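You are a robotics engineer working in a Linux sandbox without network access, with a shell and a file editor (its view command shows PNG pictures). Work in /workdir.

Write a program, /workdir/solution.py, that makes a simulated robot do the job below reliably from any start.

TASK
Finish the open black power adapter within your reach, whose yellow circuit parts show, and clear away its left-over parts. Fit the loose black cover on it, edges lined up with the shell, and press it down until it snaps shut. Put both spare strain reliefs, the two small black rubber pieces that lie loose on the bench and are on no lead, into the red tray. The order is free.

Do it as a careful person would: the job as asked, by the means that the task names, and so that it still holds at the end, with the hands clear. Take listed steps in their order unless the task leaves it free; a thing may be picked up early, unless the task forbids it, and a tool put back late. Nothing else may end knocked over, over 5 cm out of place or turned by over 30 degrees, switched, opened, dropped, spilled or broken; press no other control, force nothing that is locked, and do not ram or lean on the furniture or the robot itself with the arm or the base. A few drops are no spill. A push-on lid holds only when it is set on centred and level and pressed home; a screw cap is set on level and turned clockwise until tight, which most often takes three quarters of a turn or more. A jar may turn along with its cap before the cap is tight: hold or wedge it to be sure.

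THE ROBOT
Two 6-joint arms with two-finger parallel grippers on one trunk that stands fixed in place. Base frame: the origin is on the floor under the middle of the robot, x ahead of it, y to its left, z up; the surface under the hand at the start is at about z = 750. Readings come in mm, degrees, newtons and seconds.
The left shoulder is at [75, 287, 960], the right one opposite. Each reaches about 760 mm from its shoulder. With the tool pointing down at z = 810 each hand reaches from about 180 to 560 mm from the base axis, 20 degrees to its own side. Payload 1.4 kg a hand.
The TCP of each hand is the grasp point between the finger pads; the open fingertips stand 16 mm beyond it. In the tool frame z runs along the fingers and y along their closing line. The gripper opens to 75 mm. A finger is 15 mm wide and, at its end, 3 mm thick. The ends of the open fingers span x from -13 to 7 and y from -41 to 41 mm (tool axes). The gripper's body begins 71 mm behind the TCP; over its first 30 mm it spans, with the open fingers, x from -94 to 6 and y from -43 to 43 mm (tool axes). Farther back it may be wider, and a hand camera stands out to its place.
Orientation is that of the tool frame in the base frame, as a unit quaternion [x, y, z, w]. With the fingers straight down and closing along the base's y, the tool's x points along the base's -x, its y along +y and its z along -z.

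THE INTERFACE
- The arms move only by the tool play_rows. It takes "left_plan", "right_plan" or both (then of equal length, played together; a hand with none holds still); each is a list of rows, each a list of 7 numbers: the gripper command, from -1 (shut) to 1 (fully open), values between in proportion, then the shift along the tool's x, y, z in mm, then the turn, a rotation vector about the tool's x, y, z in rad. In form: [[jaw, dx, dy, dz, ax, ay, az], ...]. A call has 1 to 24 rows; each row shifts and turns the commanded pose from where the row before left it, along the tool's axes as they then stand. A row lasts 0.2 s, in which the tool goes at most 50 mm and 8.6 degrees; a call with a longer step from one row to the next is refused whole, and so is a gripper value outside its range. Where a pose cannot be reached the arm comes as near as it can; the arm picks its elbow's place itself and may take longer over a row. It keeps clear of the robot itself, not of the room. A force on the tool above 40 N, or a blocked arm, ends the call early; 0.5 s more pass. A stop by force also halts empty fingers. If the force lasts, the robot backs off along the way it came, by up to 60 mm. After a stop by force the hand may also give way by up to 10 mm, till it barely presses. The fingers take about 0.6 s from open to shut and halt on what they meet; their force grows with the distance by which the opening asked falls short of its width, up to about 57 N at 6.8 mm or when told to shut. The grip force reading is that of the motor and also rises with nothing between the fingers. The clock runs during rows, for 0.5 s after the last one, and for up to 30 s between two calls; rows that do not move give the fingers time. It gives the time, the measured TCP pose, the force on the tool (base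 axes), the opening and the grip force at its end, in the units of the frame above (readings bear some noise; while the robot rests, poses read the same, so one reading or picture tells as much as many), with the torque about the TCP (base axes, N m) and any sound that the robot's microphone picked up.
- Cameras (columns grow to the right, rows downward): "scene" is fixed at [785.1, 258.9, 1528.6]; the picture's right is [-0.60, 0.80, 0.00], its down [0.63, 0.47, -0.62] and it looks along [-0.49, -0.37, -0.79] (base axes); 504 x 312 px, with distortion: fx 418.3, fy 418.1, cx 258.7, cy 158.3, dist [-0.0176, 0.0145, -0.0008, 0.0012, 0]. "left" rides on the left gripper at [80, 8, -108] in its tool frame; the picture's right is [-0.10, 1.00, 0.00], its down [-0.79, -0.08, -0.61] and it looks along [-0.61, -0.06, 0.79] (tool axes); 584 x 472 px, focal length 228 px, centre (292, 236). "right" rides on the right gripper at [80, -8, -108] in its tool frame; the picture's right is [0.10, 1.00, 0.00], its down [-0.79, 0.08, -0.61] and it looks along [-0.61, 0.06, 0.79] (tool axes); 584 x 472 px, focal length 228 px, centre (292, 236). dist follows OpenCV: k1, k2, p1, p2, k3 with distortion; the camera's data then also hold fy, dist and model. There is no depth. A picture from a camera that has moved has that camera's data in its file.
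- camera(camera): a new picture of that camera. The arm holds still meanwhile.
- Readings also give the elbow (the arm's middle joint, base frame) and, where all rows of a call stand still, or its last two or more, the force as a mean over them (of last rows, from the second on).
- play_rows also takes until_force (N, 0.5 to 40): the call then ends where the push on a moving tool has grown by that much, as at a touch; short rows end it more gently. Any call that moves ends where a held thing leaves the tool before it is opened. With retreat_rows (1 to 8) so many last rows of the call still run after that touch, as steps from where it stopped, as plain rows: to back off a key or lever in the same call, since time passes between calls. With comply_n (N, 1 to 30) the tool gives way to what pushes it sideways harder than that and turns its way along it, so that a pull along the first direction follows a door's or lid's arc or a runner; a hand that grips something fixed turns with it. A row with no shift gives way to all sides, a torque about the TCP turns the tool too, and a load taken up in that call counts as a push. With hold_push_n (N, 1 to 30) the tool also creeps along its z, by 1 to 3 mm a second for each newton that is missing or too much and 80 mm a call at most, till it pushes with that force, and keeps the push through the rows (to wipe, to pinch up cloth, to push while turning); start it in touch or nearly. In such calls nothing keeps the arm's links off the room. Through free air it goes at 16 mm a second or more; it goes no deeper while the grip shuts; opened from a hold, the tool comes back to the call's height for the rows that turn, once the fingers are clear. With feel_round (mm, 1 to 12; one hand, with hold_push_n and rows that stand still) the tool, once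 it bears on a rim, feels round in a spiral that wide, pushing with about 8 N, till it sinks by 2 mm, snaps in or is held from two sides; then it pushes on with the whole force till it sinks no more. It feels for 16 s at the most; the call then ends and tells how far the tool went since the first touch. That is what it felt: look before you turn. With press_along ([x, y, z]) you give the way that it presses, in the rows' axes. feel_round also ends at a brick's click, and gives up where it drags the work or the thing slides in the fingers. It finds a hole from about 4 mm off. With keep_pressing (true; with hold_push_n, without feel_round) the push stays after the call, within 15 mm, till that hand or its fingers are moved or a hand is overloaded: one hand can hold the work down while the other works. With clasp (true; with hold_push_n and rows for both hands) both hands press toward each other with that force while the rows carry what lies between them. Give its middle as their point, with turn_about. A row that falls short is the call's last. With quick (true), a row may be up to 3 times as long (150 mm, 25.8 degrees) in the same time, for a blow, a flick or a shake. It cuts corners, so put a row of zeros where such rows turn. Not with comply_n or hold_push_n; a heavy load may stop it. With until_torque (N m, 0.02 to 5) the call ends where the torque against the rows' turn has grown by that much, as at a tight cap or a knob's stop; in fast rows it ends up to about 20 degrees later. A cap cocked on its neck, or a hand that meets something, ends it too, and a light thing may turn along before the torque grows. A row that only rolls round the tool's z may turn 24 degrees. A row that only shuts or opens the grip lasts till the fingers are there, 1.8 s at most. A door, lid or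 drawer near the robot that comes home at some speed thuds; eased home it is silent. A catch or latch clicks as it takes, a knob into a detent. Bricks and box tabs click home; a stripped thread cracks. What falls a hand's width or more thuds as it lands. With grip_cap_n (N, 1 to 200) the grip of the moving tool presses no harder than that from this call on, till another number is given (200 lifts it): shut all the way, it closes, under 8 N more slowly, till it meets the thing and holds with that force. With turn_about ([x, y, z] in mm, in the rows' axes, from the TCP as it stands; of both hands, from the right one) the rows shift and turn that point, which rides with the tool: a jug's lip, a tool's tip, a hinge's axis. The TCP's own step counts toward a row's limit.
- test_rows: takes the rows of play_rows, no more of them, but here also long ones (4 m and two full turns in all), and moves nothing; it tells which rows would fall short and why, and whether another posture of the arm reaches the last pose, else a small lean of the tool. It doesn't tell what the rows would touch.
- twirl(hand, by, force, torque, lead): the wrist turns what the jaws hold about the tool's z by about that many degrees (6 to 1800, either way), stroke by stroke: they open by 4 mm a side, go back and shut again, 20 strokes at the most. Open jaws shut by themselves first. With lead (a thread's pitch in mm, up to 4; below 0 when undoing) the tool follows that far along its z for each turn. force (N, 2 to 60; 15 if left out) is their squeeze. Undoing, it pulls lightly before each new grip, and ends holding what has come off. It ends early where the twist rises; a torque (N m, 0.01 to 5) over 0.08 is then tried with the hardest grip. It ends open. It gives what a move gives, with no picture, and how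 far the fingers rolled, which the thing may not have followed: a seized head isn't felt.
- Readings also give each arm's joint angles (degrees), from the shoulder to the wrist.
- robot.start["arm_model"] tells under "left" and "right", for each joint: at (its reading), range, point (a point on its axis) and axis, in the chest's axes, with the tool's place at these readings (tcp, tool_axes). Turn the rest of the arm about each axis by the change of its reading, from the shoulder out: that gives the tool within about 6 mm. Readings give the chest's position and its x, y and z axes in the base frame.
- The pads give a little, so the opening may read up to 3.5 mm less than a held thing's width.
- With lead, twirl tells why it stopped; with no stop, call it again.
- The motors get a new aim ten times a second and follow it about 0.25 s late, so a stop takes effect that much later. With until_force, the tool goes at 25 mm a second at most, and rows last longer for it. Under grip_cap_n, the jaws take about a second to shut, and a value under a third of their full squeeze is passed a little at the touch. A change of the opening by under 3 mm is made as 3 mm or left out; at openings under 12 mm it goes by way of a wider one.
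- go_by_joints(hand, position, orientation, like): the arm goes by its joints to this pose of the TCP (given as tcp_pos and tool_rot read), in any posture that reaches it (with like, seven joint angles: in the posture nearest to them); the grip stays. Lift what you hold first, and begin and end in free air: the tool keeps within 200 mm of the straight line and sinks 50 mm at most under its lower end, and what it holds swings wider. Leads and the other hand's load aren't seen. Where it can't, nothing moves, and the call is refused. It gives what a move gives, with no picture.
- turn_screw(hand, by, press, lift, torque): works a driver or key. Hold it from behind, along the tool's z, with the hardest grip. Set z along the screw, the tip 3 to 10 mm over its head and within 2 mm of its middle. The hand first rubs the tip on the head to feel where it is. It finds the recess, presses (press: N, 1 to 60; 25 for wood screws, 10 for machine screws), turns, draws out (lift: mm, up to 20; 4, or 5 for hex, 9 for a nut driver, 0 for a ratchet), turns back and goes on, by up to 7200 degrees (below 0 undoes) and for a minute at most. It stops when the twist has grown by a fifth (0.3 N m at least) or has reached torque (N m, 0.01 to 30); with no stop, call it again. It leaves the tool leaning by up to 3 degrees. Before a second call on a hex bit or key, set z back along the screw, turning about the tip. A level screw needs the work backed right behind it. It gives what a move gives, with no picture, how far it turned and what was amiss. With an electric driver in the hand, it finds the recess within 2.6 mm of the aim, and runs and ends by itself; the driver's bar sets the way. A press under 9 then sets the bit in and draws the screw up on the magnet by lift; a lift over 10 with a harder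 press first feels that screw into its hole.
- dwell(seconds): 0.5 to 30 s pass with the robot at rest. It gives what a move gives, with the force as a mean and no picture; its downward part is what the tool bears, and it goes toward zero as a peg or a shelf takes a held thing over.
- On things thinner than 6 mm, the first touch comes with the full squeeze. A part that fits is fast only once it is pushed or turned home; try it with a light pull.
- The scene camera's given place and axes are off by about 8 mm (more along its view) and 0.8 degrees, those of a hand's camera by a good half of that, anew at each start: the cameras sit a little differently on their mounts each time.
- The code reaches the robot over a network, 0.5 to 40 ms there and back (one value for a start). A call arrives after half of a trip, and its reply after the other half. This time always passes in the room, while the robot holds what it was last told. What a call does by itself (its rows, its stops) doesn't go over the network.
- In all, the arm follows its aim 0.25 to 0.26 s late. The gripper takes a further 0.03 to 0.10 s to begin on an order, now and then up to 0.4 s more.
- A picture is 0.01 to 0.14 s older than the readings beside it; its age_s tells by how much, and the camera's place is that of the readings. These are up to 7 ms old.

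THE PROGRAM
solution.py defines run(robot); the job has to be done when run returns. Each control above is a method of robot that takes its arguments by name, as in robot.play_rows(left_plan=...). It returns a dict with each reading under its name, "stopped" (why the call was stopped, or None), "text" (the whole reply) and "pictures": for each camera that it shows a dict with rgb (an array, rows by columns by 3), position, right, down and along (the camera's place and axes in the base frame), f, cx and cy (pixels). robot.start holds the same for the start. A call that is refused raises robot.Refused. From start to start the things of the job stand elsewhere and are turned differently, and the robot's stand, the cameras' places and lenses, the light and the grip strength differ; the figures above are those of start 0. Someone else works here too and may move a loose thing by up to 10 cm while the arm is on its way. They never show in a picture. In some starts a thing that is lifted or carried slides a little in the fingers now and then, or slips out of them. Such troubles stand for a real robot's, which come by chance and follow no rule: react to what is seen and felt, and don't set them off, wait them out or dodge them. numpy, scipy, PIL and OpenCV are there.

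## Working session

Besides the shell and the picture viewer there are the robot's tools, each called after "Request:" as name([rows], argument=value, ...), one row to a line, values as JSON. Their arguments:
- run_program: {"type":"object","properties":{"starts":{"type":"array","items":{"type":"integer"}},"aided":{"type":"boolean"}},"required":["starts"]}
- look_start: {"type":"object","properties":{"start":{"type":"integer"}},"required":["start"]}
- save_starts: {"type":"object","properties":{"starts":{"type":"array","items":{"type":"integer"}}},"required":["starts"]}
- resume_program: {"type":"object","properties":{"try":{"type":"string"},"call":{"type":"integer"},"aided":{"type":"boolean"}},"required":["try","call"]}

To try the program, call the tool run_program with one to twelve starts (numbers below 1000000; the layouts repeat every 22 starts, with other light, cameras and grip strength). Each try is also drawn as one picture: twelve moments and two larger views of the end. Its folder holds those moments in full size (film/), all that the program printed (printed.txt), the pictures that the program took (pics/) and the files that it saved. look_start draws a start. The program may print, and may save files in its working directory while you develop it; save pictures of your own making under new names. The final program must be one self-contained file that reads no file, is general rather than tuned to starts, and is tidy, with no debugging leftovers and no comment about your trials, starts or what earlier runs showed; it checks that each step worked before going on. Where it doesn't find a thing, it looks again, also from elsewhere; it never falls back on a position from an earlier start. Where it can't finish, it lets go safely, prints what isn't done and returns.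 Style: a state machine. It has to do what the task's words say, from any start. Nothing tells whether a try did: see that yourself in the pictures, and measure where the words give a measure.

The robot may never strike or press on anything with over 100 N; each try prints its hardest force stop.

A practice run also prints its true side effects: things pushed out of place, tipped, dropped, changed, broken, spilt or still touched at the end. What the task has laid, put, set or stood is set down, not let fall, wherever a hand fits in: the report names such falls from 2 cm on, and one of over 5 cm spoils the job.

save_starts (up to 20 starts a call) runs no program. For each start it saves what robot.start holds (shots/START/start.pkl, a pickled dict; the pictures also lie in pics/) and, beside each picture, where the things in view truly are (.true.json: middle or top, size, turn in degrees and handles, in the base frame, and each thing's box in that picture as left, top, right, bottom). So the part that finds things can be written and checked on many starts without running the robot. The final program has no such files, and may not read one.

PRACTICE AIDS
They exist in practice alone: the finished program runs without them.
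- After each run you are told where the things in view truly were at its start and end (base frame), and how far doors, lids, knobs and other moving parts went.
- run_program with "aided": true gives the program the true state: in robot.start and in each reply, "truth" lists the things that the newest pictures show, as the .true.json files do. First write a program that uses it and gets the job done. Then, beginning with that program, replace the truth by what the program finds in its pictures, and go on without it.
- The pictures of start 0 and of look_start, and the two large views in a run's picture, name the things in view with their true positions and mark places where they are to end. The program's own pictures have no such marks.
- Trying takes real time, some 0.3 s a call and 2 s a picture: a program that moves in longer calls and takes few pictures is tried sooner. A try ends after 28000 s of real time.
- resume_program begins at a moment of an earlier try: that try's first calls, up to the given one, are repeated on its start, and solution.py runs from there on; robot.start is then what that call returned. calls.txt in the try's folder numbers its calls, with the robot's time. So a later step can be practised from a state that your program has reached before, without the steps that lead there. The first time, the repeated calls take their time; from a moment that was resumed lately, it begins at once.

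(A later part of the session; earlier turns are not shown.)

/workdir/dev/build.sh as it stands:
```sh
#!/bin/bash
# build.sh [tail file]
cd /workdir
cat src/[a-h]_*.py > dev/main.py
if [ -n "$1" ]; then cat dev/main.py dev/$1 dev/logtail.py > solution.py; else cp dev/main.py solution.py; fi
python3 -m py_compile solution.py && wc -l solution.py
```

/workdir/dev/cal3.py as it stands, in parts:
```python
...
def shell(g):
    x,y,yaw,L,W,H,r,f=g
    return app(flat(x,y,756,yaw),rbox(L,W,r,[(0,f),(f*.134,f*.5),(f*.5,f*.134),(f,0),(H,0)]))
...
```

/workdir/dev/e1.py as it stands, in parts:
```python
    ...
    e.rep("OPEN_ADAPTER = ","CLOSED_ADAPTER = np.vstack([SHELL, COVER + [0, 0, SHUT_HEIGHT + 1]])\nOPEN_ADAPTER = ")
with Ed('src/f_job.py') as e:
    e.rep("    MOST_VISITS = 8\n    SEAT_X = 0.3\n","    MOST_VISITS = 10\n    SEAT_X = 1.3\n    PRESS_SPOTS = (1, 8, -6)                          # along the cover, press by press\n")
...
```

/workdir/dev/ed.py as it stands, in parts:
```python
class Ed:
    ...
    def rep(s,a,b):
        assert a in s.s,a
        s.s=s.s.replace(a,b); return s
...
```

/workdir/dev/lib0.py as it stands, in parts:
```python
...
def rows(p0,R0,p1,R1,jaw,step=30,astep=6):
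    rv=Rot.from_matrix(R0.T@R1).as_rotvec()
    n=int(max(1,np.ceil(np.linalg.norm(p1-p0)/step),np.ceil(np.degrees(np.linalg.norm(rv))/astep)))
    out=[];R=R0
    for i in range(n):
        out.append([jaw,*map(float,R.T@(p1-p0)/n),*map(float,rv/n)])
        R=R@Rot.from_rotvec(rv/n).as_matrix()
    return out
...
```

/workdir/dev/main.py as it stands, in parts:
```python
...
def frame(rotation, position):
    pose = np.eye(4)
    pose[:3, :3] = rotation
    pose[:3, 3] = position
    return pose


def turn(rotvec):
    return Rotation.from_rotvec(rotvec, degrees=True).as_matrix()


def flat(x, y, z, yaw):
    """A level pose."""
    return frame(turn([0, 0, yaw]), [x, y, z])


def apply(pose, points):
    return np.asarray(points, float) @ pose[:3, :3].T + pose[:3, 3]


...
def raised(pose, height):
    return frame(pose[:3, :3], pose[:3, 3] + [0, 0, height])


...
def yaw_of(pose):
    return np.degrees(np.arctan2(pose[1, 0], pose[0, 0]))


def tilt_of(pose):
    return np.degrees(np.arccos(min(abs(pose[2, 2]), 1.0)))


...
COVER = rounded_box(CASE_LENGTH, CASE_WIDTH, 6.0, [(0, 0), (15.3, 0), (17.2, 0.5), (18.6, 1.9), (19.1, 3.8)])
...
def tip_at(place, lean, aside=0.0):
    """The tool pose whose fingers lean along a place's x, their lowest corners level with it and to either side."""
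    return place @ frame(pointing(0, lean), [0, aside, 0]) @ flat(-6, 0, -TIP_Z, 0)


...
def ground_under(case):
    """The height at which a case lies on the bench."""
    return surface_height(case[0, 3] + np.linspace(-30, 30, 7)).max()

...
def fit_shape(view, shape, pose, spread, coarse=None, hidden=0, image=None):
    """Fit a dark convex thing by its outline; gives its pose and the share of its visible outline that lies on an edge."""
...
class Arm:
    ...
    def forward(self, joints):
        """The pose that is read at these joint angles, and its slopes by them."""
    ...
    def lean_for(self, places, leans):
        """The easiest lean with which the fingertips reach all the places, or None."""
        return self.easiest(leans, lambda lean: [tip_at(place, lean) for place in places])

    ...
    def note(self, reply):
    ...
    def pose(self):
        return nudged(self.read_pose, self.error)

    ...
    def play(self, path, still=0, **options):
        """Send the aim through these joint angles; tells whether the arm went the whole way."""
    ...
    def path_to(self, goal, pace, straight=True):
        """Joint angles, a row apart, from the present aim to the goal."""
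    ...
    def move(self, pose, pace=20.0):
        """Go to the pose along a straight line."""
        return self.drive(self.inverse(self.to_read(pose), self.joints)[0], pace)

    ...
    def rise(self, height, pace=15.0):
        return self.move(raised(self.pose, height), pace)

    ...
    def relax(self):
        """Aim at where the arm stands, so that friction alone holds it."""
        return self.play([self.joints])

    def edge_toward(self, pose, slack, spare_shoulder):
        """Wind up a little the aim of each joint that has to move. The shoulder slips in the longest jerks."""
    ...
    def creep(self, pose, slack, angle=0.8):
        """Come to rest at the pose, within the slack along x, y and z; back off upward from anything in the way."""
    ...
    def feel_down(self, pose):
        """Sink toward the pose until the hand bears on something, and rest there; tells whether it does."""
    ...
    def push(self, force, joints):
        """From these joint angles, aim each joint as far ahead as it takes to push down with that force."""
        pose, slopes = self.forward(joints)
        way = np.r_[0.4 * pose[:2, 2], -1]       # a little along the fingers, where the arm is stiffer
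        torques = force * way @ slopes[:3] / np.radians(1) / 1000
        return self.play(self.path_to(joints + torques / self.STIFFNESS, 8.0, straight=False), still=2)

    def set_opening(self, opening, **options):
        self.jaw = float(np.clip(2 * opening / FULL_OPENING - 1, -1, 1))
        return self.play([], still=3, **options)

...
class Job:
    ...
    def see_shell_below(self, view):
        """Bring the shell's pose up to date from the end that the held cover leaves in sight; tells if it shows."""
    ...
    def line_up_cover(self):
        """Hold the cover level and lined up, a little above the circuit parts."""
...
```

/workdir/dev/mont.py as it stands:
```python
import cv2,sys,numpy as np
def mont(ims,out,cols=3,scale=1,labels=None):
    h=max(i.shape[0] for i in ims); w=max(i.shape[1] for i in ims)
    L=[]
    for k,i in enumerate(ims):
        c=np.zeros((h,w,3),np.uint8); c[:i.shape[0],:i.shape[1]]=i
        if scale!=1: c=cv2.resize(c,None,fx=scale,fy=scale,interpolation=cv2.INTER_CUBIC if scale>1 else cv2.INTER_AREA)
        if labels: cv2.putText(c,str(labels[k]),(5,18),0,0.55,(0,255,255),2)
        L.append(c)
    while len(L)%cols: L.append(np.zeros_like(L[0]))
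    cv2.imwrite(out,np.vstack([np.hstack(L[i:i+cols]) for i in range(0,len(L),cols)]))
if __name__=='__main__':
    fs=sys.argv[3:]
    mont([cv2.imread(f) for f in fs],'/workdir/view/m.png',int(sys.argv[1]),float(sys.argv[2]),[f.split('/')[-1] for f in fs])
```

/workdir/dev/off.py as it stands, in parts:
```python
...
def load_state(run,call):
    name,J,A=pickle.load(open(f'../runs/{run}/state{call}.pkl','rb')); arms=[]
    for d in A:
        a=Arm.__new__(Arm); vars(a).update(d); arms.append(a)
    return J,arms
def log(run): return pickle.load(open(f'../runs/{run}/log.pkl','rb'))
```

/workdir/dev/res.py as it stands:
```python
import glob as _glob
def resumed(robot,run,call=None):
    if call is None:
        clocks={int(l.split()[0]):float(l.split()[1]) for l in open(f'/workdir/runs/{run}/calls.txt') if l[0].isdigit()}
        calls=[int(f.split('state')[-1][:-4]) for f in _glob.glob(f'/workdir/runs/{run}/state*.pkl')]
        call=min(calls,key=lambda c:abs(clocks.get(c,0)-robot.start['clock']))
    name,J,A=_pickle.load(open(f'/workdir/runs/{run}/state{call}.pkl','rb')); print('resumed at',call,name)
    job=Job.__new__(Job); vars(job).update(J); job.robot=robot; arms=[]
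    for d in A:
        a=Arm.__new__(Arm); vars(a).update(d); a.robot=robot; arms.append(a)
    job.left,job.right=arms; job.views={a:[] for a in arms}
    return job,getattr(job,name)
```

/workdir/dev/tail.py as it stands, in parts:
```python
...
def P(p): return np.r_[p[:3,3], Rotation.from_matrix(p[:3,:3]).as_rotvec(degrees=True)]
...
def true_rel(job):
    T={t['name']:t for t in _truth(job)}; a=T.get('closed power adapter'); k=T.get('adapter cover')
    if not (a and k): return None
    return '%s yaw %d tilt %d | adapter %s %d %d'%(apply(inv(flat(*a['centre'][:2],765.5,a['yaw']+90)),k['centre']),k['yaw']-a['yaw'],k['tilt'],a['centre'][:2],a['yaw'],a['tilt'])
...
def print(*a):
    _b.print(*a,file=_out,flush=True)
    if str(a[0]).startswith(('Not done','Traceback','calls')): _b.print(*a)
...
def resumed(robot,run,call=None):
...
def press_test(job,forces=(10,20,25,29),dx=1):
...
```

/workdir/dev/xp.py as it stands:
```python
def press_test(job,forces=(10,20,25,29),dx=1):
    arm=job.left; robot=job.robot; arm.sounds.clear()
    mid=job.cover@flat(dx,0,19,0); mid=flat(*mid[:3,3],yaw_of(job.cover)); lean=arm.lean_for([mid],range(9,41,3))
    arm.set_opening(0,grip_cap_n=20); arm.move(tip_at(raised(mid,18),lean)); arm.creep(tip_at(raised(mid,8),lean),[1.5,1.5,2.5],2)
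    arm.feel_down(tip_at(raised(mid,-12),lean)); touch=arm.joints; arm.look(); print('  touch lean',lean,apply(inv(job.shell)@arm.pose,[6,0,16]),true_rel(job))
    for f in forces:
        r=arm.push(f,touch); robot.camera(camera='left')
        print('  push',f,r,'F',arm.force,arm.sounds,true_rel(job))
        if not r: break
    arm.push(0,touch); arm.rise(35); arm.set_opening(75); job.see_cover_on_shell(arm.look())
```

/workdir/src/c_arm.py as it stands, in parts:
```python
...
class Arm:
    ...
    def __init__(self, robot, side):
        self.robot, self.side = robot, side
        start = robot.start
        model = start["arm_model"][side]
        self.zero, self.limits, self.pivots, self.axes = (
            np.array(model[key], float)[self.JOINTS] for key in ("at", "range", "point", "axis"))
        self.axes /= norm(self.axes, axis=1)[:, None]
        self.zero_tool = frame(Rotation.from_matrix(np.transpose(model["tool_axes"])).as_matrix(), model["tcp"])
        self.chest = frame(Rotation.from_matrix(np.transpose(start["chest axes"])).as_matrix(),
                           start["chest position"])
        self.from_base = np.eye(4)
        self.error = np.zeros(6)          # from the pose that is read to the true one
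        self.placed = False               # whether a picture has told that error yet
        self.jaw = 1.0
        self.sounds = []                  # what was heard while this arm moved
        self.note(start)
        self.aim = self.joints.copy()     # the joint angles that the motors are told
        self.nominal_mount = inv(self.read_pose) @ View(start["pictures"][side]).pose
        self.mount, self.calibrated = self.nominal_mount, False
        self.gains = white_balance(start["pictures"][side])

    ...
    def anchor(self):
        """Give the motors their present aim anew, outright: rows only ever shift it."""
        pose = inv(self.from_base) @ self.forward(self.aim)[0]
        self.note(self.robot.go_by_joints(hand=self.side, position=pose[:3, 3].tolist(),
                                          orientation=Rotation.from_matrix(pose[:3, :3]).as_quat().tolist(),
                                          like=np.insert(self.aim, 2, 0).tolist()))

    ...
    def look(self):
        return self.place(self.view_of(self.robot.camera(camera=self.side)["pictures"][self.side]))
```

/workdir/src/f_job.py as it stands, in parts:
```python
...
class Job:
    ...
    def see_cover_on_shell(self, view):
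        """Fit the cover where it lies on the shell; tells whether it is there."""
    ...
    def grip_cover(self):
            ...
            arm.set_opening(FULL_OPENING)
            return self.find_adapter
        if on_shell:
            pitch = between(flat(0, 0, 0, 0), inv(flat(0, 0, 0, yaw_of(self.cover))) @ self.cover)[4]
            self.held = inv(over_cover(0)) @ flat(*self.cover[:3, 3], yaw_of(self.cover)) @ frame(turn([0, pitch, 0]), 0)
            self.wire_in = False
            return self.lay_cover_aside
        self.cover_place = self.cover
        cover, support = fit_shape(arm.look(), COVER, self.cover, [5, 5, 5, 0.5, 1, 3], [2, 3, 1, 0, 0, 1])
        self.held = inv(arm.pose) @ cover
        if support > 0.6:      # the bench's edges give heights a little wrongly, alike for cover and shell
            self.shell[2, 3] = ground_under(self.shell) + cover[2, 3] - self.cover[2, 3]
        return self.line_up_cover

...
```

```bash
cd /workdir/dev; python3 - <<'E'
from off import *
run='058_start45'; L=log(run); J,A=load_state(run,235); arm=A[0]; sh=J['shell']
cmd=None
for i in range(266,286):
    n,k,r=L[i]
    if n=='camera': print(i,'cam'); continue
    arm.note(r); rows=np.array(k['left_plan'])
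    print(i,len(rows),'sum',rows[:,1:4].sum(0),np.degrees(rows[:,4:].sum(0)),'tip',apply(inv(sh)@arm.pose,[6,0,16]),'lean %.1f'%tilt_of(arm.pose),'J',arm.joints,'F',arm.force,(r['stopped'] or '')[:60])
print(L[272][2]['text'])
E
```

```text
266 1 sum [4.3 0.6 2. ] [ 0.   0.6 -0. ] tip [ 7.3  1.6 36.7] lean 34.0 J [33.6 55.4 65.7 24.3 82.6 -7.7] F [-8.7 -2.1  4.9] 
267 1 sum [ 4.1 -0.9  2.2] [0.1 0.6 0.1] tip [ 7.8 -0.2 36.9] lean 34.0 J [33.8 55.4 65.7 24.3 82.8 -7.7] F [ 1.1 -0.1  6. ] 
268 1 sum [-28.    0.6 -17.9] [-0.6 -4.1  0.3] tip [ 8.4 -0.1 39.1] lean 34.2 J [33.8 55.2 65.7 24.3 82.7 -7.7] F [10.   3.5  0.4] 
269 10 sum [53.5 -5.  24.8] [ 1.   8.4 -0.9] tip [ 6.9 -1.1 35.7] lean 33.6 J [33.9 55.5 65.5 24.6 82.9 -7.7] F [-4.2  0.1  7.3] 
270 10 sum [52.9 -4.6 27.1] [ 0.9  8.6 -0.8] tip [ 5.5 -1.6 32.3] lean 33.4 J [34.  55.6 66.1 24.1 83.  -7.7] F [-4.4 -0.8 17.1] 
271 6 sum [25.6 -2.2 13.8] [ 0.4  4.3 -0.4] tip [ 4.4 -2.3 30.6] lean 33.2 J [34.  55.6 66.4 24.1 83.  -7.7] F [-4.5 -0.3 22.6] 
272 5 sum [20.  -1.7 11.2] [ 0.3  3.4 -0.3] tip [12.1  0.3 37.5] lean 35.2 J [33.9 55.3 66.3 22.5 83.  -7.7] F [-0.4  0.2  1.7] stopped in row 5 (left hand): the arm was blocked (hand on s
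273 3 sum [ 1.7 -0.3 -3.4] [ 0.4  1.  -0.2] tip [ 8.  -0.4 38.2] lean 34.1 J [33.9 55.2 65.8 24.2 83.  -7.7] F [-2.5 -0.9  0.4] 
274 3 sum [-26.9  -2.2 -34.5] [-0.4 -0.7  0. ] tip [-0.9 -2.4 61.1] lean 31.3 J [33.9 54.  61.5 32.6 83.1 -7.7] F [10.9  2.3 -1.2] 
275 3 sum [0. 0. 0.] [0. 0. 0.] tip [-2.3 -2.8 61.8] lean 31.1 J [34.  53.8 61.7 32.8 83.1 -7.7] F [-2.1 -0.8 -2.2] 
276 cam
277 3 sum [0. 0. 0.] [0. 0. 0.] tip [-2.2 -2.9 62. ] lean 31.1 J [34.  53.8 61.7 32.8 83.1 -7.7] F [ 2.1  1.3 -2.1] 
278 9 sum [47.1  4.8 51. ] [ 0.6  1.8 -0.8] tip [-8.9 -1.9 12.5] lean 31.3 J [33.7 55.8 69.6 22.6 82.8 -7.7] F [-4.9 -0.8  2.4] 
279 1 sum [0.7 0.7 1.9] [ 0.  -0.   0.1] tip [-10.7  -2.5   6.7] lean 30.8 J [33.6 56.4 69.7 22.6 82.7 -7.7] F [-10.5  -3.1   2.1] 
280 1 sum [0.7 0.8 1.9] [ 0.  -0.   0.3] tip [-11.9  -2.6   3.1] lean 30.4 J [33.6 56.8 69.6 22.5 82.7 -7.7] F [-5.4 -0.6  0.8] 
281 1 sum [13.2 -1.1  1.7] [ 0.2  1.6 -0.2] tip [-13.5  -3.2   1.2] lean 30.2 J [33.6 56.8 70.  22.4 82.5 -8. ] F [9.1 2.3 1.4] 
282 2 sum [ -7.1  -5.5 -13.6] [-0.1  0.6  0.2] tip [-15.7  -5.6   1.7] lean 29.6 J [33.9 56.7 69.9 23.2 82.6 -8.1] F [ 5.4  1.3 -2.1] 
283 5 sum [-21.1  -4.2 -39.2] [0.1 0.6 0.2] tip [-25.2  -8.2  39. ] lean 26.6 J [34.  53.8 65.5 33.6 82.8 -8.1] F [-2.1 -0.  -1.9] 
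284 cam
285 3 sum [0. 0. 0.] [0. 0. 0.] tip [-24.2  -8.   43.1] lean 26.8 J [34.1 53.6 64.9 34.1 82.9 -8.1] F [ 0.9  0.2 -0.6] 
clock: 253.6
left_tcp_pos: [535.5, -36.8, 813.5]
left_tool_rot: [0.355, 0.881, -0.127, 0.287]
left_ft_force: [-0.1, 0.4, 1.7]
left_mean force: [-3.47, 3.17, 25.82]
left_wrist_torque: [0.07, 0.0, 0.03]
left_width: 0.0
left_gripper_force: 0.1
left_joint angles: [33.9, 55.3, 0.0, 66.3, 22.5, 83.0, -7.7]
left_elbow: [257.0, 167.9, 1109.9]
right_tcp_pos: [304.4, -261.1, 1001.2]
right_tool_rot: [0.001, 1.0, -0.001, -0.002]
right_ft_force: [-0.1, 0.6, 1.1]
right_mean force: [0.53, 0.11, 0.22]
right_wrist_torque: [0.03, -0.03, 0.0]
right_width: 75.1
right_gripper_force: 0.0
right_joint angles: [7.7, 4.4, 0.0, 95.3, 80.6, 90.1, 7.8]
right_elbow: [99.9, -295.1, 1223.0]
left joints allow a turn about the tool's z of: [110.0, -130.0]
chest position: [-0.1, -0.1, 960.1]
chest axes: [[1.0, 0.0, 0.0001], [0.0, 1.0, 0.0], [-0.0001, 0.0, 1.0]]
stops so far: 1
stopped in row 5 (left hand): the arm was blocked (hand on something outside); the commanded pose is now the measured one
```

```bash
cd /workdir/dev; python3 - <<'E'
from ed import Ed
with Ed('src/c_arm.py') as e:
    e.rep('''                self.aim = self.joints.copy()
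                return False
        if len(path):''','''                self.aim = self.joints.copy()
                self.anchor()
                return False
        if len(path):''')
with Ed('src/f_job.py') as e:
    e.rep('''        if support > 0.6:      # the bench's edges give heights a little wrongly, alike for cover and shell
            self.shell[2, 3] = ground_under(self.shell) + cover[2, 3] - self.cover[2, 3]
''','''        # The bench's edges give heights a little wrongly, alike for cover and shell.
        self.shell[2, 3] = ground_under(self.shell) + cover[2, 3] - self.cover[2, 3]
''')
    e.rep('''cover, support = fit_shape(arm.look(), COVER, self.cover, [5, 5, 5, 0.5, 1, 3], [2, 3, 1, 0, 0, 1])''','''cover, _ = fit_shape(arm.look(), COVER, self.cover, [5, 5, 5, 0.5, 1, 3], [2, 3, 1, 0, 0, 1])''')
E
cat > xq.py <<'E'
def seat_test(job,x,press=True):
    job.SEAT_X=x; arm=job.left; state=job.line_up_cover
    while state!=job.check_cover: state=state()
    job.see_cover_on_shell(arm.look())
    if press: press_test(job,(10,20,25))
def _run0(robot):
    Q=open('/workdir/dev/queue.txt').read().split('\n'); open('/workdir/dev/queue.txt','w').write('\n'.join(Q[1:]))
    run,code=Q[0].split(' ',1); print('EXP',Q[0]); job,state=resumed(robot,run); exec(code,globals(),dict(job=job,arm=job.left,state=state,robot=robot))
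E
cat > queue.txt <<'E'
058_start50 seat_test(job,-1)
058_start50 seat_test(job,2.3)
058_start50 seat_test(job,3.3)
058_start50 seat_test(job,0.2)
E
cat trace.py res.py xp.py xq.py > tail.py; ./build.sh tail.py
cat > q.sh <<'E'
#!/bin/bash
for r in "$@"; do cat /workdir/runs/${r}_start*/trace.txt | grep -v "^\[\|^==\|^resumed\|^calls\|feel True" | awk '/below/{l=$0; next} {if(l!=""){print l; l=""} print}' | sed 's/| adapter/|/; s/True //' | cut -c1-150; done
E
chmod +x q.sh
```

```text
1713 solution.py
```

Request:
resume_program(try="058_start50", call=80, aided=true)

```text
start 50: the program ran to its end; ended at 126 s after 61 calls; force stops 0; side effects: none; picture: runs/063_start50/film.png
truly, at the start (base frame, mm): closed power adapter middle [489.0, 84.0, 772.0], turned -133.0 degrees; spare strain relief middle [359.0, 197.0, 754.0], turned 35.0 degrees; red reject tray middle [586.0, -67.0, 775.0], turned -144.0 degrees; spare strain relief middle [452.0, -46.0, 760.0], turned -60.0 degrees; white rag middle [220.0, -60.0, 762.0], its own corners [[306.0, -40.0, 760.0], [252.0, -66.0, 753.0], [191.0, -156.0, 758.0], [138.0, 30.0, 742.0]], 49% lying open; output lead middle [419.0, 170.0, 756.0]; strain relief middle [435.0, 112.0, 773.0], turned -133.0 degrees; white rag middle [366.0, -293.0, 764.0], its own corners [[446.0, -257.0, 755.0], [387.0, -282.0, 751.0], [265.0, -352.0, 753.0], [365.0, -171.0, 751.0]], 40% lying open; coiled lead middle [471.0, 250.0, 755.0], turned 47.0 degrees; plug lead middle [496.0, 296.0, 752.0]; adapter cover middle [559.0, 149.0, 765.0], turned -135.0 degrees; barrel plug middle [547.0, 330.0, 755.0], turned -135.0 degrees
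truly, at the end (base frame, mm): closed power adapter middle [488.0, 84.0, 772.0], turned -133.0 degrees; spare strain relief middle [359.0, 197.0, 754.0], turned 35.0 degrees; red reject tray middle [586.0, -67.0, 775.0], turned -144.0 degrees; spare strain relief middle [452.0, -46.0, 760.0], turned -60.0 degrees; adapter cover middle [488.0, 86.0, 789.0], turned -133.0 degrees; strain relief middle [435.0, 112.0, 773.0], turned -133.0 degrees; output lead middle [419.0, 170.0, 756.0]; coiled lead middle [471.0, 250.0, 755.0], turned 47.0 degrees; plug lead middle [496.0, 296.0, 752.0]; white rag middle [366.0, -293.0, 764.0], its own corners [[446.0, -257.0, 755.0], [387.0, -282.0, 751.0], [265.0, -352.0, 753.0], [365.0, -171.0, 751.0]], 40% lying open; barrel plug middle [547.0, 330.0, 755.0], turned -135.0 degrees; white rag middle [220.0, -60.0, 762.0], its own corners [[306.0, -40.0, 760.0], [252.0, -66.0, 753.0], [191.0, -156.0, 758.0], [138.0, 30.0, 742.0]], 49% lying open; aluminium profile middle [707.0, -170.0, 770.0], turned -133.0 degrees; blue parts bin middle [502.0, -502.0, 1285.0], turned -135.0 degrees
calls 62 pictures 6
```

Request:
resume_program(try="058_start50", call=80, aided=true)

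```text
start 50: the program ran to its end; ended at 145 s after 89 calls; force stops 0; side effects: none; picture: runs/064_start50/film.png
truly, at the start (base frame, mm): closed power adapter middle [489.0, 84.0, 772.0], turned -133.0 degrees; spare strain relief middle [359.0, 197.0, 754.0], turned 35.0 degrees; red reject tray middle [586.0, -67.0, 775.0], turned -144.0 degrees; spare strain relief middle [452.0, -46.0, 760.0], turned -60.0 degrees; white rag middle [220.0, -60.0, 762.0], its own corners [[306.0, -40.0, 760.0], [252.0, -66.0, 753.0], [191.0, -156.0, 758.0], [138.0, 30.0, 742.0]], 49% lying open; output lead middle [419.0, 170.0, 756.0]; strain relief middle [435.0, 112.0, 773.0], turned -133.0 degrees; white rag middle [366.0, -293.0, 764.0], its own corners [[446.0, -257.0, 755.0], [387.0, -282.0, 751.0], [265.0, -352.0, 753.0], [365.0, -171.0, 751.0]], 40% lying open; coiled lead middle [471.0, 250.0, 755.0], turned 47.0 degrees; plug lead middle [496.0, 296.0, 752.0]; adapter cover middle [559.0, 149.0, 765.0], turned -135.0 degrees; barrel plug middle [547.0, 330.0, 755.0], turned -135.0 degrees
truly, at the end (base frame, mm): closed power adapter middle [489.0, 84.0, 772.0], turned -133.0 degrees; spare strain relief middle [359.0, 197.0, 754.0], turned 35.0 degrees; red reject tray middle [586.0, -67.0, 775.0], turned -144.0 degrees; spare strain relief middle [452.0, -46.0, 760.0], turned -60.0 degrees; adapter cover middle [492.0, 82.0, 785.0], turned -133.0 degrees; strain relief middle [435.0, 112.0, 774.0], turned -133.0 degrees; output lead middle [419.0, 170.0, 758.0]; coiled lead middle [471.0, 250.0, 755.0], turned 47.0 degrees; plug lead middle [496.0, 296.0, 752.0]; white rag middle [366.0, -293.0, 764.0], its own corners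 [[446.0, -257.0, 755.0], [387.0, -282.0, 751.0], [265.0, -352.0, 753.0], [365.0, -171.0, 751.0]], 40% lying open; barrel plug middle [547.0, 330.0, 755.0], turned -135.0 degrees; white rag middle [220.0, -60.0, 762.0], its own corners [[306.0, -40.0, 760.0], [252.0, -66.0, 753.0], [191.0, -156.0, 758.0], [138.0, 30.0, 742.0]], 49% lying open; aluminium profile middle [707.0, -170.0, 770.0], turned -133.0 degrees; blue parts bin middle [502.0, -502.0, 1285.0], turned -135.0 degrees
calls 90 pictures 9
```

Request:
resume_program(try="058_start50", call=80, aided=true)

```text
start 50: the program ran to its end; ended at 132 s after 69 calls; force stops 0; side effects: none; picture: runs/065_start50/film.png
truly, at the start (base frame, mm): closed power adapter middle [489.0, 84.0, 772.0], turned -133.0 degrees; spare strain relief middle [359.0, 197.0, 754.0], turned 35.0 degrees; red reject tray middle [586.0, -67.0, 775.0], turned -144.0 degrees; spare strain relief middle [452.0, -46.0, 760.0], turned -60.0 degrees; white rag middle [220.0, -60.0, 762.0], its own corners [[306.0, -40.0, 760.0], [252.0, -66.0, 753.0], [191.0, -156.0, 758.0], [138.0, 30.0, 742.0]], 49% lying open; output lead middle [419.0, 170.0, 756.0]; strain relief middle [435.0, 112.0, 773.0], turned -133.0 degrees; white rag middle [366.0, -293.0, 764.0], its own corners [[446.0, -257.0, 755.0], [387.0, -282.0, 751.0], [265.0, -352.0, 753.0], [365.0, -171.0, 751.0]], 40% lying open; coiled lead middle [471.0, 250.0, 755.0], turned 47.0 degrees; plug lead middle [496.0, 296.0, 752.0]; adapter cover middle [559.0, 149.0, 765.0], turned -135.0 degrees; barrel plug middle [547.0, 330.0, 755.0], turned -135.0 degrees
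truly, at the end (base frame, mm): closed power adapter middle [489.0, 84.0, 772.0], turned -133.0 degrees; spare strain relief middle [359.0, 197.0, 754.0], turned 35.0 degrees; red reject tray middle [586.0, -67.0, 775.0], turned -144.0 degrees; spare strain relief middle [452.0, -46.0, 760.0], turned -60.0 degrees; adapter cover middle [491.0, 82.0, 786.0], turned -133.0 degrees; strain relief middle [435.0, 112.0, 774.0], turned -133.0 degrees; output lead middle [420.0, 169.0, 757.0]; coiled lead middle [471.0, 250.0, 755.0], turned 47.0 degrees; plug lead middle [496.0, 296.0, 752.0]; white rag middle [366.0, -293.0, 764.0], its own corners [[446.0, -257.0, 755.0], [387.0, -282.0, 751.0], [265.0, -352.0, 753.0], [365.0, -171.0, 751.0]], 40% lying open; barrel plug middle [547.0, 330.0, 755.0], turned -135.0 degrees; white rag middle [220.0, -60.0, 762.0], its own corners [[306.0, -40.0, 760.0], [252.0, -66.0, 753.0], [191.0, -156.0, 758.0], [138.0, 30.0, 742.0]], 49% lying open; aluminium profile middle [707.0, -170.0, 770.0], turned -133.0 degrees; blue parts bin middle [502.0, -502.0, 1285.0], turned -135.0 degrees
calls 70 pictures 6
```

Request:
resume_program(try="058_start50", call=80, aided=true)

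```text
start 50: the program ran to its end; ended at 145 s after 88 calls; force stops 0; side effects: none; picture: runs/066_start50/film.png
truly, at the start (base frame, mm): closed power adapter middle [489.0, 84.0, 772.0], turned -133.0 degrees; spare strain relief middle [359.0, 197.0, 754.0], turned 35.0 degrees; red reject tray middle [586.0, -67.0, 775.0], turned -144.0 degrees; spare strain relief middle [452.0, -46.0, 760.0], turned -60.0 degrees; white rag middle [220.0, -60.0, 762.0], its own corners [[306.0, -40.0, 760.0], [252.0, -66.0, 753.0], [191.0, -156.0, 758.0], [138.0, 30.0, 742.0]], 49% lying open; output lead middle [419.0, 170.0, 756.0]; strain relief middle [435.0, 112.0, 773.0], turned -133.0 degrees; white rag middle [366.0, -293.0, 764.0], its own corners [[446.0, -257.0, 755.0], [387.0, -282.0, 751.0], [265.0, -352.0, 753.0], [365.0, -171.0, 751.0]], 40% lying open; coiled lead middle [471.0, 250.0, 755.0], turned 47.0 degrees; plug lead middle [496.0, 296.0, 752.0]; adapter cover middle [559.0, 149.0, 765.0], turned -135.0 degrees; barrel plug middle [547.0, 330.0, 755.0], turned -135.0 degrees
truly, at the end (base frame, mm): closed power adapter middle [489.0, 84.0, 772.0], turned -133.0 degrees; spare strain relief middle [359.0, 197.0, 754.0], turned 35.0 degrees; red reject tray middle [586.0, -67.0, 775.0], turned -144.0 degrees; spare strain relief middle [452.0, -46.0, 760.0], turned -60.0 degrees; adapter cover middle [488.0, 84.0, 785.0], turned -133.0 degrees; strain relief middle [435.0, 112.0, 774.0], turned -133.0 degrees; output lead middle [419.0, 170.0, 756.0]; coiled lead middle [471.0, 250.0, 755.0], turned 47.0 degrees; plug lead middle [496.0, 296.0, 752.0]; white rag middle [366.0, -293.0, 764.0], its own corners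 [[446.0, -257.0, 755.0], [387.0, -282.0, 751.0], [265.0, -352.0, 753.0], [365.0, -171.0, 751.0]], 40% lying open; barrel plug middle [547.0, 330.0, 755.0], turned -135.0 degrees; white rag middle [220.0, -60.0, 762.0], its own corners [[306.0, -40.0, 760.0], [252.0, -66.0, 753.0], [191.0, -156.0, 758.0], [138.0, 30.0, 742.0]], 49% lying open; aluminium profile middle [707.0, -170.0, 770.0], turned -133.0 degrees; blue parts bin middle [502.0, -502.0, 1285.0], turned -135.0 degrees
calls 89 pictures 7
```

```bash
cd /workdir/dev; ./q.sh 063 064 065 066
```

```text
EXP 058_start50 seat_test(job,-1)
  #29 below rel [-0.9  0.4 27.2  0.   0.1  0.1] shell (-17.4 105.3 757.0 y2.1)
  #32 on shell [-0.8 -0.  23.2  0.5 -1.3  0.1] truth [-2.1  0.8 23.5] yaw 0 tilt 1 | [488.0, 84.0] -133 0
  touch lean 12 [-0.5 -0.7 41.6] [-2.1  0.8 23.5] yaw 0 tilt 1 | [488.0, 84.0] -133 0
  push 10 F [ 1.3  0.6 10. ] [] [-2.1  0.8 23.5] yaw 0 tilt 1 | [488.0, 84.0] -133 0
  push 20 F [-3.  -0.1 16.9] [] [-2.1  0.8 23.5] yaw 0 tilt 2 | [488.0, 84.0] -133 0
  push 25 F [ 0.8  0.8 23.7] [] [-2.1  0.8 23.5] yaw 0 tilt 2 | [488.0, 84.0] -133 0
  #61 on shell [-0.5 -0.4 22.5 -0.2 -1.5 -0.2] truth [-1.4  1.5 23.5] yaw 0 tilt 1 | [488.0, 84.0] -133 0
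EXP 058_start50 seat_test(job,2.3)
  #57 below rel [ 2.1  0.2 26.4  0.1 -0.4  0. ] shell (-17.3 105.5 757.0 y2.1)
  #60 on shell [ 0.  -0.  19.7  1.   2.2 -0. ] truth [ 2.9  1.3 20.5] yaw 0 tilt 2 | [488.0, 84.0] -133 0
  touch lean 12 [ 0.7 -0.8 38.1] [ 4.3  1.3 19.5] yaw 0 tilt 2 | [488.0, 84.0] -133 0
  push 10 F [ 3.3  1.4 10.1] [] [ 4.3  1.3 19.5] yaw 0 tilt 2 | [488.0, 84.0] -133 0
  push 20 F [-0.1  0.8 18.1] [] [ 4.3  1.3 19.5] yaw 0 tilt 2 | [488.0, 84.0] -133 0
  push 25 F [-1.4 -0.8 21.6] [] [ 3.6  0.6 19.5] yaw 0 tilt 2 | [489.0, 84.0] -133 0
  #89 on shell [-0.   0.  19.3 -0.2  2.3  0. ] truth [ 3.6  0.6 19.5] yaw 0 tilt 2 | [489.0, 84.0] -133 0
EXP 058_start50 seat_test(job,3.3)
  #32 below rel [ 3.3  0.1 25.7  0.2 -0.5 -0. ] shell (-17.1 106.1 757.0 y2.1)
  #35 on shell [-0.   0.  19.6 -0.5  2.1  0. ] truth [ 2.8 -0.1 20.5] yaw 0 tilt 2 | [489.0, 84.0] -133 0
  touch lean 12 [ 4.6  0.8 38. ] [ 2.8 -0.1 19.5] yaw 0 tilt 2 | [489.0, 84.0] -133 0
  push 10 F [-4.5 -0.8  8.8] [] [ 3.6  0.6 19.5] yaw 0 tilt 2 | [489.0, 84.0] -133 0
  push 20 F [-2.2 -0.1 18.7] [] [ 3.6  0.6 19.5] yaw 0 tilt 2 | [489.0, 84.0] -133 0
  push 25 F [-2.6 -0.5 22.5] [] [ 3.6  0.6 19.5] yaw 0 tilt 2 | [489.0, 84.0] -133 0
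  #69 on shell [ 0.   0.  18.8 -0.1  2.1  0. ] truth [ 2.8 -0.1 20.5] yaw 0 tilt 2 | [489.0, 84.0] -133 0
EXP 058_start50 seat_test(job,0.2)
  #45 below rel [ 0.3  0.3 26.   0.1 -0.5  0. ] shell (-17.1 106.1 757.0 y2.1)
  #48 on shell [-0.  -0.1 21.3 -5.9 -1.6 -0.3] truth [-1.4  1.5 21.5] yaw 0 tilt 6 | [489.0, 84.0] -133 0
  touch lean 12 [ 1.1  2.4 39.9] [-1.4  1.5 21.5] yaw 0 tilt 6 | [489.0, 84.0] -133 0
  push 10 F [-3.9 -1.2  8.4] [] [-1.4  1.5 21.5] yaw 0 tilt 6 | [489.0, 84.0] -133 0
  push 20 F [ 1.3  0.1 18.9] [] [-1.4  1.5 21.5] yaw 0 tilt 5 | [489.0, 84.0] -133 0
  push 25 F [-3.3  0.4 22.4] [] [-1.4  1.5 21.5] yaw 0 tilt 5 | [489.0, 84.0] -133 0
  #88 on shell [ 0.   0.  19.1 -0.1 -0.7 -0. ] truth [-0.7 -0.7 19.5] yaw 0 tilt 1 | [489.0, 84.0] -133 0
```

```bash
cd /workdir/dev; cat > xh.py <<'E'
def tell(job,tag):
    arm=job.left; job.robot.camera(camera='left')
    print('  %s est %s F %s true %s'%(tag,P(inv(job.shell)@arm.pose@job.held),arm.force,true_rel(job)))
def hook_test(job,x=3.3,pitch=3,back=7,press=True,bias=0):
    job.SEAT_X=x; arm=job.left
    job.shell[2,3]+=bias
    job.line_up_cover()
    at=lambda x,z: job.shell@frame(turn([0,pitch,0]),[x,0,z])@inv(job.held)
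    for _ in range(2):
        arm.creep(at(x,27),[0.7,0.5,1.2]); job.see_shell_below(arm.look())
    tell(job,'above')
    arm.feel_down(at(x,19)); tell(job,'down')
    for k in range(14):
        now=(inv(job.shell)@arm.pose@job.held)[:3,3]
        if now[0]<x-back: break
        arm.edge_toward(at(now[0]-4,now[2]-(1.5 if arm.force[2]<3 else 0)),np.ones(6),False); tell(job,'drag')
    arm.relax(); arm.set_opening(70); tell(job,'open'); arm.rise(35,10)
    job.see_cover_on_shell(arm.look())
    if press: press_test(job,(10,20,25))
E
cat > queue.txt <<'E'
058_start50 hook_test(job)
058_start45 hook_test(job,bias=1.5)
E
cat trace.py res.py xp.py xh.py xq.py > tail.py; ./build.sh tail.py; python3 - <<'E'
from off import *
J,A=load_state('058_start45',66); J2,A2=load_state('058_start45',89)
print(J['cover'][:3,3],(A2[0].pose@J2['held'])[:3,3], J2['shell'][:3,3], tilt_of(A2[0].pose))
E
```

```text
1732 solution.py
[-11.6  44.2 756. ] [-14.9  42.9 756. ] [-16.6 -53.1 756. ] 40.44617085884621
```

Request:
resume_program(try="058_start50", call=80, aided=true)

```text
start 50: the program ran to its end; ended at 146 s after 105 calls; force stops 0; side effects: none; picture: runs/067_start50/film.png
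truly, at the start (base frame, mm): closed power adapter middle [489.0, 84.0, 772.0], turned -133.0 degrees; spare strain relief middle [359.0, 197.0, 754.0], turned 35.0 degrees; red reject tray middle [586.0, -67.0, 775.0], turned -144.0 degrees; spare strain relief middle [452.0, -46.0, 760.0], turned -60.0 degrees; white rag middle [220.0, -60.0, 762.0], its own corners [[306.0, -40.0, 760.0], [252.0, -66.0, 753.0], [191.0, -156.0, 758.0], [138.0, 30.0, 742.0]], 49% lying open; output lead middle [419.0, 170.0, 756.0]; strain relief middle [435.0, 112.0, 773.0], turned -133.0 degrees; white rag middle [366.0, -293.0, 764.0], its own corners [[446.0, -257.0, 755.0], [387.0, -282.0, 751.0], [265.0, -352.0, 753.0], [365.0, -171.0, 751.0]], 40% lying open; coiled lead middle [471.0, 250.0, 755.0], turned 47.0 degrees; plug lead middle [496.0, 296.0, 752.0]; adapter cover middle [559.0, 149.0, 765.0], turned -135.0 degrees; barrel plug middle [547.0, 330.0, 755.0], turned -135.0 degrees
truly, at the end (base frame, mm): closed power adapter middle [488.0, 85.0, 772.0], turned -133.0 degrees; spare strain relief middle [359.0, 197.0, 754.0], turned 35.0 degrees; red reject tray middle [586.0, -67.0, 775.0], turned -144.0 degrees; spare strain relief middle [452.0, -46.0, 760.0], turned -60.0 degrees; adapter cover middle [491.0, 83.0, 785.0], turned -133.0 degrees; strain relief middle [434.0, 112.0, 774.0], turned -133.0 degrees; output lead middle [419.0, 170.0, 757.0]; coiled lead middle [471.0, 250.0, 755.0], turned 47.0 degrees; plug lead middle [496.0, 296.0, 752.0]; white rag middle [366.0, -293.0, 764.0], its own corners [[446.0, -257.0, 755.0], [387.0, -282.0, 751.0], [265.0, -352.0, 753.0], [365.0, -171.0, 751.0]], 40% lying open; barrel plug middle [547.0, 330.0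, 755.0], turned -135.0 degrees; white rag middle [220.0, -60.0, 762.0], its own corners [[306.0, -40.0, 760.0], [252.0, -66.0, 753.0], [191.0, -156.0, 758.0], [138.0, 30.0, 742.0]], 49% lying open; aluminium profile middle [707.0, -170.0, 770.0], turned -133.0 degrees; blue parts bin middle [502.0, -502.0, 1285.0], turned -135.0 degrees
calls 106 pictures 7
```

Request:
resume_program(try="058_start45", call=105, aided=true)

```text
start 45: the program ran to its end; ended at 185 s after 126 calls; force stops 0; side effects: none; picture: runs/068_start45/film.png
truly, at the start (base frame, mm): closed power adapter middle [524.0, -22.0, 772.0], turned -133.0 degrees; spare strain relief middle [417.0, -7.0, 754.0], turned -98.0 degrees; red reject tray middle [634.0, -153.0, 775.0], turned 42.0 degrees; spare strain relief middle [453.0, -84.0, 760.0], turned 22.0 degrees; white rag middle [256.0, -166.0, 762.0], its own corners [[341.0, -146.0, 760.0], [287.0, -172.0, 753.0], [226.0, -262.0, 758.0], [174.0, -76.0, 742.0]], 49% lying open; output lead middle [455.0, 64.0, 756.0]; strain relief middle [471.0, 6.0, 773.0], turned -133.0 degrees; coiled lead middle [506.0, 144.0, 755.0], turned 47.0 degrees; white rag middle [401.0, -399.0, 764.0], its own corners [[482.0, -363.0, 755.0], [422.0, -388.0, 751.0], [301.0, -458.0, 753.0], [400.0, -277.0, 751.0]], 40% lying open; plug lead middle [531.0, 190.0, 752.0]; adapter cover middle [594.0, 43.0, 765.0], turned -135.0 degrees; barrel plug middle [583.0, 224.0, 755.0], turned -135.0 degrees
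truly, at the end (base frame, mm): closed power adapter middle [522.0, -21.0, 772.0], turned -133.0 degrees; spare strain relief middle [417.0, -7.0, 754.0], turned -98.0 degrees; red reject tray middle [634.0, -153.0, 775.0], turned 42.0 degrees; spare strain relief middle [453.0, -84.0, 760.0], turned 22.0 degrees; adapter cover middle [522.0, -21.0, 784.0], turned -133.0 degrees; strain relief middle [469.0, 7.0, 774.0], turned -133.0 degrees; output lead middle [454.0, 64.0, 756.0]; coiled lead middle [506.0, 144.0, 755.0], turned 47.0 degrees; plug lead middle [531.0, 190.0, 752.0]; white rag middle [256.0, -166.0, 762.0], its own corners [[341.0, -146.0, 760.0], [287.0, -172.0, 753.0], [226.0, -262.0, 758.0], [174.0, -76.0, 742.0]], 49% lying open; barrel plug middle [583.0, 224.0, 755.0], turned -135.0 degrees; white rag middle [401.0, -399.0, 764.0], its own corners [[482.0, -363.0, 755.0], [422.0, -388.0, 751.0], [301.0, -458.0, 753.0], [400.0, -277.0, 751.0]], 40% lying open; aluminium profile middle [743.0, -276.0, 770.0], turned -133.0 degrees
truly, parts that move: desk fan vanes turns from 0 (shut) to 180 (open) degrees: -0 at the start, -0 to -0 on the way, -0 at the end; desk fan speed dial turns from 0 (shut) to 120 (open) degrees: 0 at the start, 0 to 0 on the way, 0 at the end
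calls 127 pictures 7
```

```bash
cd /workdir/dev; ./q.sh 067 068
```

```text
EXP 058_start50 hook_test(job)
  #29 below rel [ 3.   0.7 26.9  0.   2.5  0.4] shell (-17.1 104.4 757.0 y2.1)
  above est [ 3.   0.7 26.9  0.   2.5  0.4] F [1.6 1.6 0.1] true [ 2.8 -0.1 27.5] yaw 1 tilt 2 | [489.0, 85.0] -133 0
  feel False tip z 779.6
  down est [ 4.8  1.2 19.5  0.1  2.6  0.1] F [-0.1  0.3  0.6] true [ 5.   0.5 19.5] yaw 0 tilt 2 | [489.0, 85.0] -133 0
  drag est [ 4.4  1.7 19.8  0.1  2.7  0.1] F [-0.1  0.3 -0.3] true [ 4.2 -0.1 19.5] yaw 0 tilt 2 | [489.0, 85.0] -133 0
  drag est [ 4.6  1.9 20.4  0.1  2.5 -0. ] F [ 9.5  3.4 -0.9] true [ 4.2 -0.1 20.5] yaw 0 tilt 2 | [489.0, 85.0] -133 0
  drag est [ 4.5  0.7 20.4  0.2  2.4 -0.1] F [ 8.8  2.1 -1.7] true [ 4.2 -0.1 20.5] yaw 0 tilt 2 | [489.0, 85.0] -133 0
  drag est [ 3.5  1.9 20.   0.2  2.4 -0. ] F [4.  0.5 0.6] true [ 4.2 -0.1 20.5] yaw 0 tilt 2 | [489.0, 85.0] -133 0
  drag est [ 3.1  1.1 20.   0.1  2.4 -0.1] F [-2.2 -1.1  1.9] true [ 2.8 -0.1 20.5] yaw 0 tilt 2 | [489.0, 85.0] -133 0
  drag est [ 2.9  0.9 20.1  0.2  2.5 -0.1] F [1.8 0.3 0.3] true [ 2.8 -0.1 20.5] yaw 0 tilt 2 | [489.0, 85.0] -133 0
  drag est [ 2.8  0.7 20.1  0.1  2.4 -0. ] F [4.6 1.8 1.5] true [ 2.8 -0.1 20.5] yaw 0 tilt 2 | [489.0, 85.0] -133 0
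  drag est [ 2.6  0.9 20.   0.2  2.5  0. ] F [-0.1 -0.6  0.2] true [ 2.8 -0.1 20.5] yaw 0 tilt 2 | [489.0, 85.0] -133 0
  drag est [ 2.7  1.3 20.7  0.3  2.4  0. ] F [ 9.4  4.  -0.2] true [ 2.8 -0.1 20.5] yaw 0 tilt 2 | [489.0, 85.0] -133 0
  drag est [ 2.2  1.6 20.2  0.2  2.4  0. ] F [8.3 2.3 0.9] true [ 2.8 -0.1 20.5] yaw 0 tilt 2 | [489.0, 85.0] -133 0
  drag est [ 2.2  0.5 20.1  0.1  2.3 -0. ] F [ 5.8  2.5 -0.2] true [ 3.6  0.6 20.5] yaw 0 tilt 2 | [488.0, 85.0] -133 0
  drag est [ 1.8  1.6 19.8  0.2  2.4  0. ] F [5.8 0.8 1.2] true [ 2.8 -0.1 20.5] yaw 0 tilt 2 | [488.0, 85.0] -133 0
  drag est [ 1.4 -0.  19.8  0.2  2.3 -0.1] F [1.5 0.1 2. ] true [ 2.8 -0.1 20.5] yaw 0 tilt 2 | [488.0, 85.0] -133 0
  drag est [ 0.9  0.9 19.8  0.2  2.3 -0. ] F [5.2 2.  0.9] true [ 2.8 -0.1 20.5] yaw 0 tilt 2 | [488.0, 85.0] -133 0
  open est [ 2.4  0.6 20.6  0.4  1.9 -0.1] F [4.7 1.5 0.1] true [ 2.8 -0.1 20.5] yaw 0 tilt 2 | [488.0, 85.0] -133 0
  #70 on shell [ 0.   0.  19.8 -0.8  2.   0. ] truth [ 2.8 -0.1 20.5] yaw 0 tilt 2 | [488.0, 85.0] -133 0
  touch lean 12 [ 2.7 -0.3 37.8] [ 3.6  0.6 19.5] yaw 0 tilt 2 | [488.0, 85.0] -133 0
  push 10 F [0.4 0.9 7.7] [] [ 3.6  0.6 19.5] yaw 0 tilt 2 | [488.0, 85.0] -133 0
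  push 20 F [ 0.2  0.5 17.7] [] [ 3.6  0.6 19.5] yaw 0 tilt 2 | [488.0, 85.0] -133 0
  push 25 F [-2.1 -0.4 21.8] [] [ 3.6  0.6 19.5] yaw 0 tilt 2 | [488.0, 85.0] -133 0
  #105 on shell [ 0.   0.  18.9  0.1  2.1 -0. ] truth [ 3.6  0.6 19.5] yaw 0 tilt 2 | [488.0, 85.0] -133 0
EXP 058_start45 hook_test(job,bias=1.5)
  #54 below rel [ 3.1 -0.1 27.1  0.   2.9  0. ] shell (-18.8 -54.8 757.5 y2.0)
  above est [ 3.1 -0.1 27.1  0.   2.9  0. ] F [-3.7 -0.4  0.5] true [ 1.4 -0.  28.5] yaw 0 tilt 3 | [524.0, -22.0] -133 0
  feel False tip z 780.2
  down est [ 5.   0.6 19.5  0.1  2.6 -0.1] F [ 0.1 -0.2  0.2] true [ 4.2 -0.1 20.5] yaw 0 tilt 3 | [523.0, -21.0] -133 0
  drag est [ 5.3  0.4 20.   0.1  2.5 -0.2] F [ 1.8  1.1 -2.7] true [ 4.2 -0.1 20.5] yaw 0 tilt 3 | [523.0, -21.0] -133 0
  drag est [ 5.2 -0.2 19.8 -0.1  2.6  0.1] F [ 5.5  1.8 -0.5] true [ 4.2 -0.1 20.5] yaw 0 tilt 3 | [523.0, -21.0] -133 0
  drag est [ 2.7  1.2 19.8 -0.1  2.8  0.2] F [ 3.5  0.  -2.9] true [-0.   0.  20.5] yaw 0 tilt 3 | [524.0, -23.0] -133 0
  drag est [ 3.3 -1.1 20.3 -0.   2.7  0.1] F [ 3.3  0.9 -2.6] true [-0.   0.  20.5] yaw 0 tilt 3 | [524.0, -23.0] -133 0
  drag est [ 3.4  0.1 21.6  0.1  2.6  0.1] F [ 4.6  1.1 -3.2] true [ 0.7  0.7 21.5] yaw 0 tilt 2 | [524.0, -23.0] -133 0
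  drag est [ 2.1 -0.  22.7  0.1  2.6 -0.1] F [ 6.6  0.5 -1.5] true [-0.7  0.7 23.5] yaw 0 tilt 3 | [524.0, -23.0] -133 0
  drag est [ 1.7  0.  23.2 -0.   2.6  0.2] F [ 4.8  0.4 -1.5] true [-1.4  0.  23.5] yaw 0 tilt 2 | [524.0, -23.0] -133 0
  drag est [ 1.2  0.1 24.1  0.   2.6  0.2] F [ 4.3  1.6 -2.4] true [-1.4  0.  24.5] yaw 0 tilt 2 | [524.0, -23.0] -133 0
  drag est [ 1.6  0.8 25.2  0.1  2.5  0.2] F [ 5.7  0.2 -2.6] true [-1.4  0.  25.5] yaw 0 tilt 2 | [524.0, -23.0] -133 0
  drag est [-0.1  0.4 25.7  0.1  2.6 -0.1] F [ 3.   0.8 -2.1] true [-1.4  0.1 26.5] yaw -1 tilt 2 | [523.0, -22.0] -132 0
  drag est [-0.4 -0.3 27.2  0.1  2.5 -0. ] F [ 5.2  0.5 -1.3] true [-1.4  0.1 27.5] yaw -1 tilt 2 | [523.0, -22.0] -132 0
  drag est [-0.7 -0.9 28.2  0.1  2.5 -0.1] F [ 8.6  1.6 -3. ] true [-1.4  0.  28.5] yaw 0 tilt 2 | [522.0, -22.0] -133 0
  drag est [-2.2 -0.7 28.1  0.1  2.6 -0.1] F [-2.8 -1.  -1.2] true [-2.1 -0.6 28.5] yaw 0 tilt 2 | [522.0, -21.0] -133 0
  drag est [-2.7  0.7 29.2  0.1  2.7  0.1] F [ 4.5  0.6 -2.4] true [-2.1 -0.6 29.5] yaw 0 tilt 3 | [522.0, -21.0] -133 0
  open est [-2.7  0.2 28.7  0.1  2.7  0. ] F [ 0.6  0.  -0.7] true [-2.8  0.1 23.5] yaw 0 tilt 1 | [522.0, -21.0] -133 0
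  #95 on shell [-2.5 -0.7 21.8 -0.1 -2.4 -0.1] truth [-2.8  0.1 23.5] yaw 0 tilt 1 | [522.0, -21.0] -133 0
  touch lean 30 [-5.7 -1.5 39.4] [-0.   0.  19.5] yaw 0 tilt 1 | [521.0, -21.0] -133 0
  push 10 F [3.3 1.8 9.9] [] [ 0.7  0.7 19.5] yaw 0 tilt 1 | [521.0, -21.0] -133 0
  push 20 F [-5.2 -0.3 17.6] [] [ 0.   0.  19.5] yaw 0 tilt 1 | [522.0, -21.0] -133 0
   #121 play_rows: heard: snap
  push 25 F [-2.9 -0.8 22.5] ['snap'] [ 0.   0.  18.5] yaw 0 tilt 0 | [522.0, -21.0] -133 0
  #126 on shell [ 0.   0.  16.6  0.4 -0.8  0. ] truth [ 0.   0.  18.5] yaw 0 tilt 0 | [522.0, -21.0] -133 0
```

```bash
cd /workdir/dev; cat > xh.py <<'E'
def shove(arm,force,joints):
    pose,slopes=arm.forward(joints)
    torques=force@slopes[:3]/np.radians(1)/1000
    return arm.play(arm.path_to(joints+torques/arm.STIFFNESS,3.0,straight=False),still=2)
def square(job):
    arm=job.left; job.shell[1,3]=job.cover[1,3]
    lean=arm.lean_for([raised(job.shell,30)],range(10,41,3)); grip=tip_at(job.shell@flat(-3,0,7,0),lean)
    arm.set_opening(75); arm.move(raised(grip,17),8)
    if arm.creep(grip,[3,1.2,1.5],1.2): arm.set_opening(0,grip_cap_n=25); arm.set_opening(75)
    arm.rise(50,10); job.see_cover_on_shell(arm.look())
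def drag_test(job,x=None,sq=True,share=0.8,bias=0,f=7):
    arm=job.left; robot=job.robot; job.shell[2,3]+=bias
    if x is not None: seat_test(job,x,False)
    else: job.see_cover_on_shell(arm.look())
    if sq: square(job)
    arm.sounds.clear()
    mid=job.cover@flat(-3,0,19,0); mid=flat(*mid[:3,3],yaw_of(job.cover)); lean=arm.lean_for([mid],range(9,41,3))
    arm.set_opening(0,grip_cap_n=20); arm.move(tip_at(raised(mid,18),lean)); arm.creep(tip_at(raised(mid,8),lean),[1.5,1.5,2.5],2)
    def tell(tag): robot.camera(camera='left'); print('  %s tip %s F %s %s %s'%(tag,apply(inv(job.shell)@arm.pose,[6,0,16]),arm.force,arm.sounds,true_rel(job)))
    arm.feel_down(tip_at(raised(mid,-12),lean)); touch=arm.joints; tell('touch %d'%lean)
    for s in (0.3,0.55,0.8,1.0):
        if s<=share: shove(arm,f*(s*mid[:3,0]-[0,0,1]),touch); tell('shove %.1f'%s)
    arm.relax(); arm.feel_down(raised(arm.pose,-12)); touch=arm.joints; tell('touch')
    for f in (10,20,25):
        r=arm.push(f,touch); tell('push %d'%f)
        if not r or arm.sounds: break
    arm.push(0,touch); arm.rise(35); arm.set_opening(75); job.see_cover_on_shell(arm.look())
E
cat > queue.txt <<'E'
058_start50 drag_test(job,-1,share=1)
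058_start50 drag_test(job,-2.5,share=1)
058_start45 drag_test(job,-1,bias=1.5,share=1)
E
cat trace.py res.py xp.py xh.py xq.py > tail.py; ./build.sh tail.py
```

```text
1740 solution.py
```

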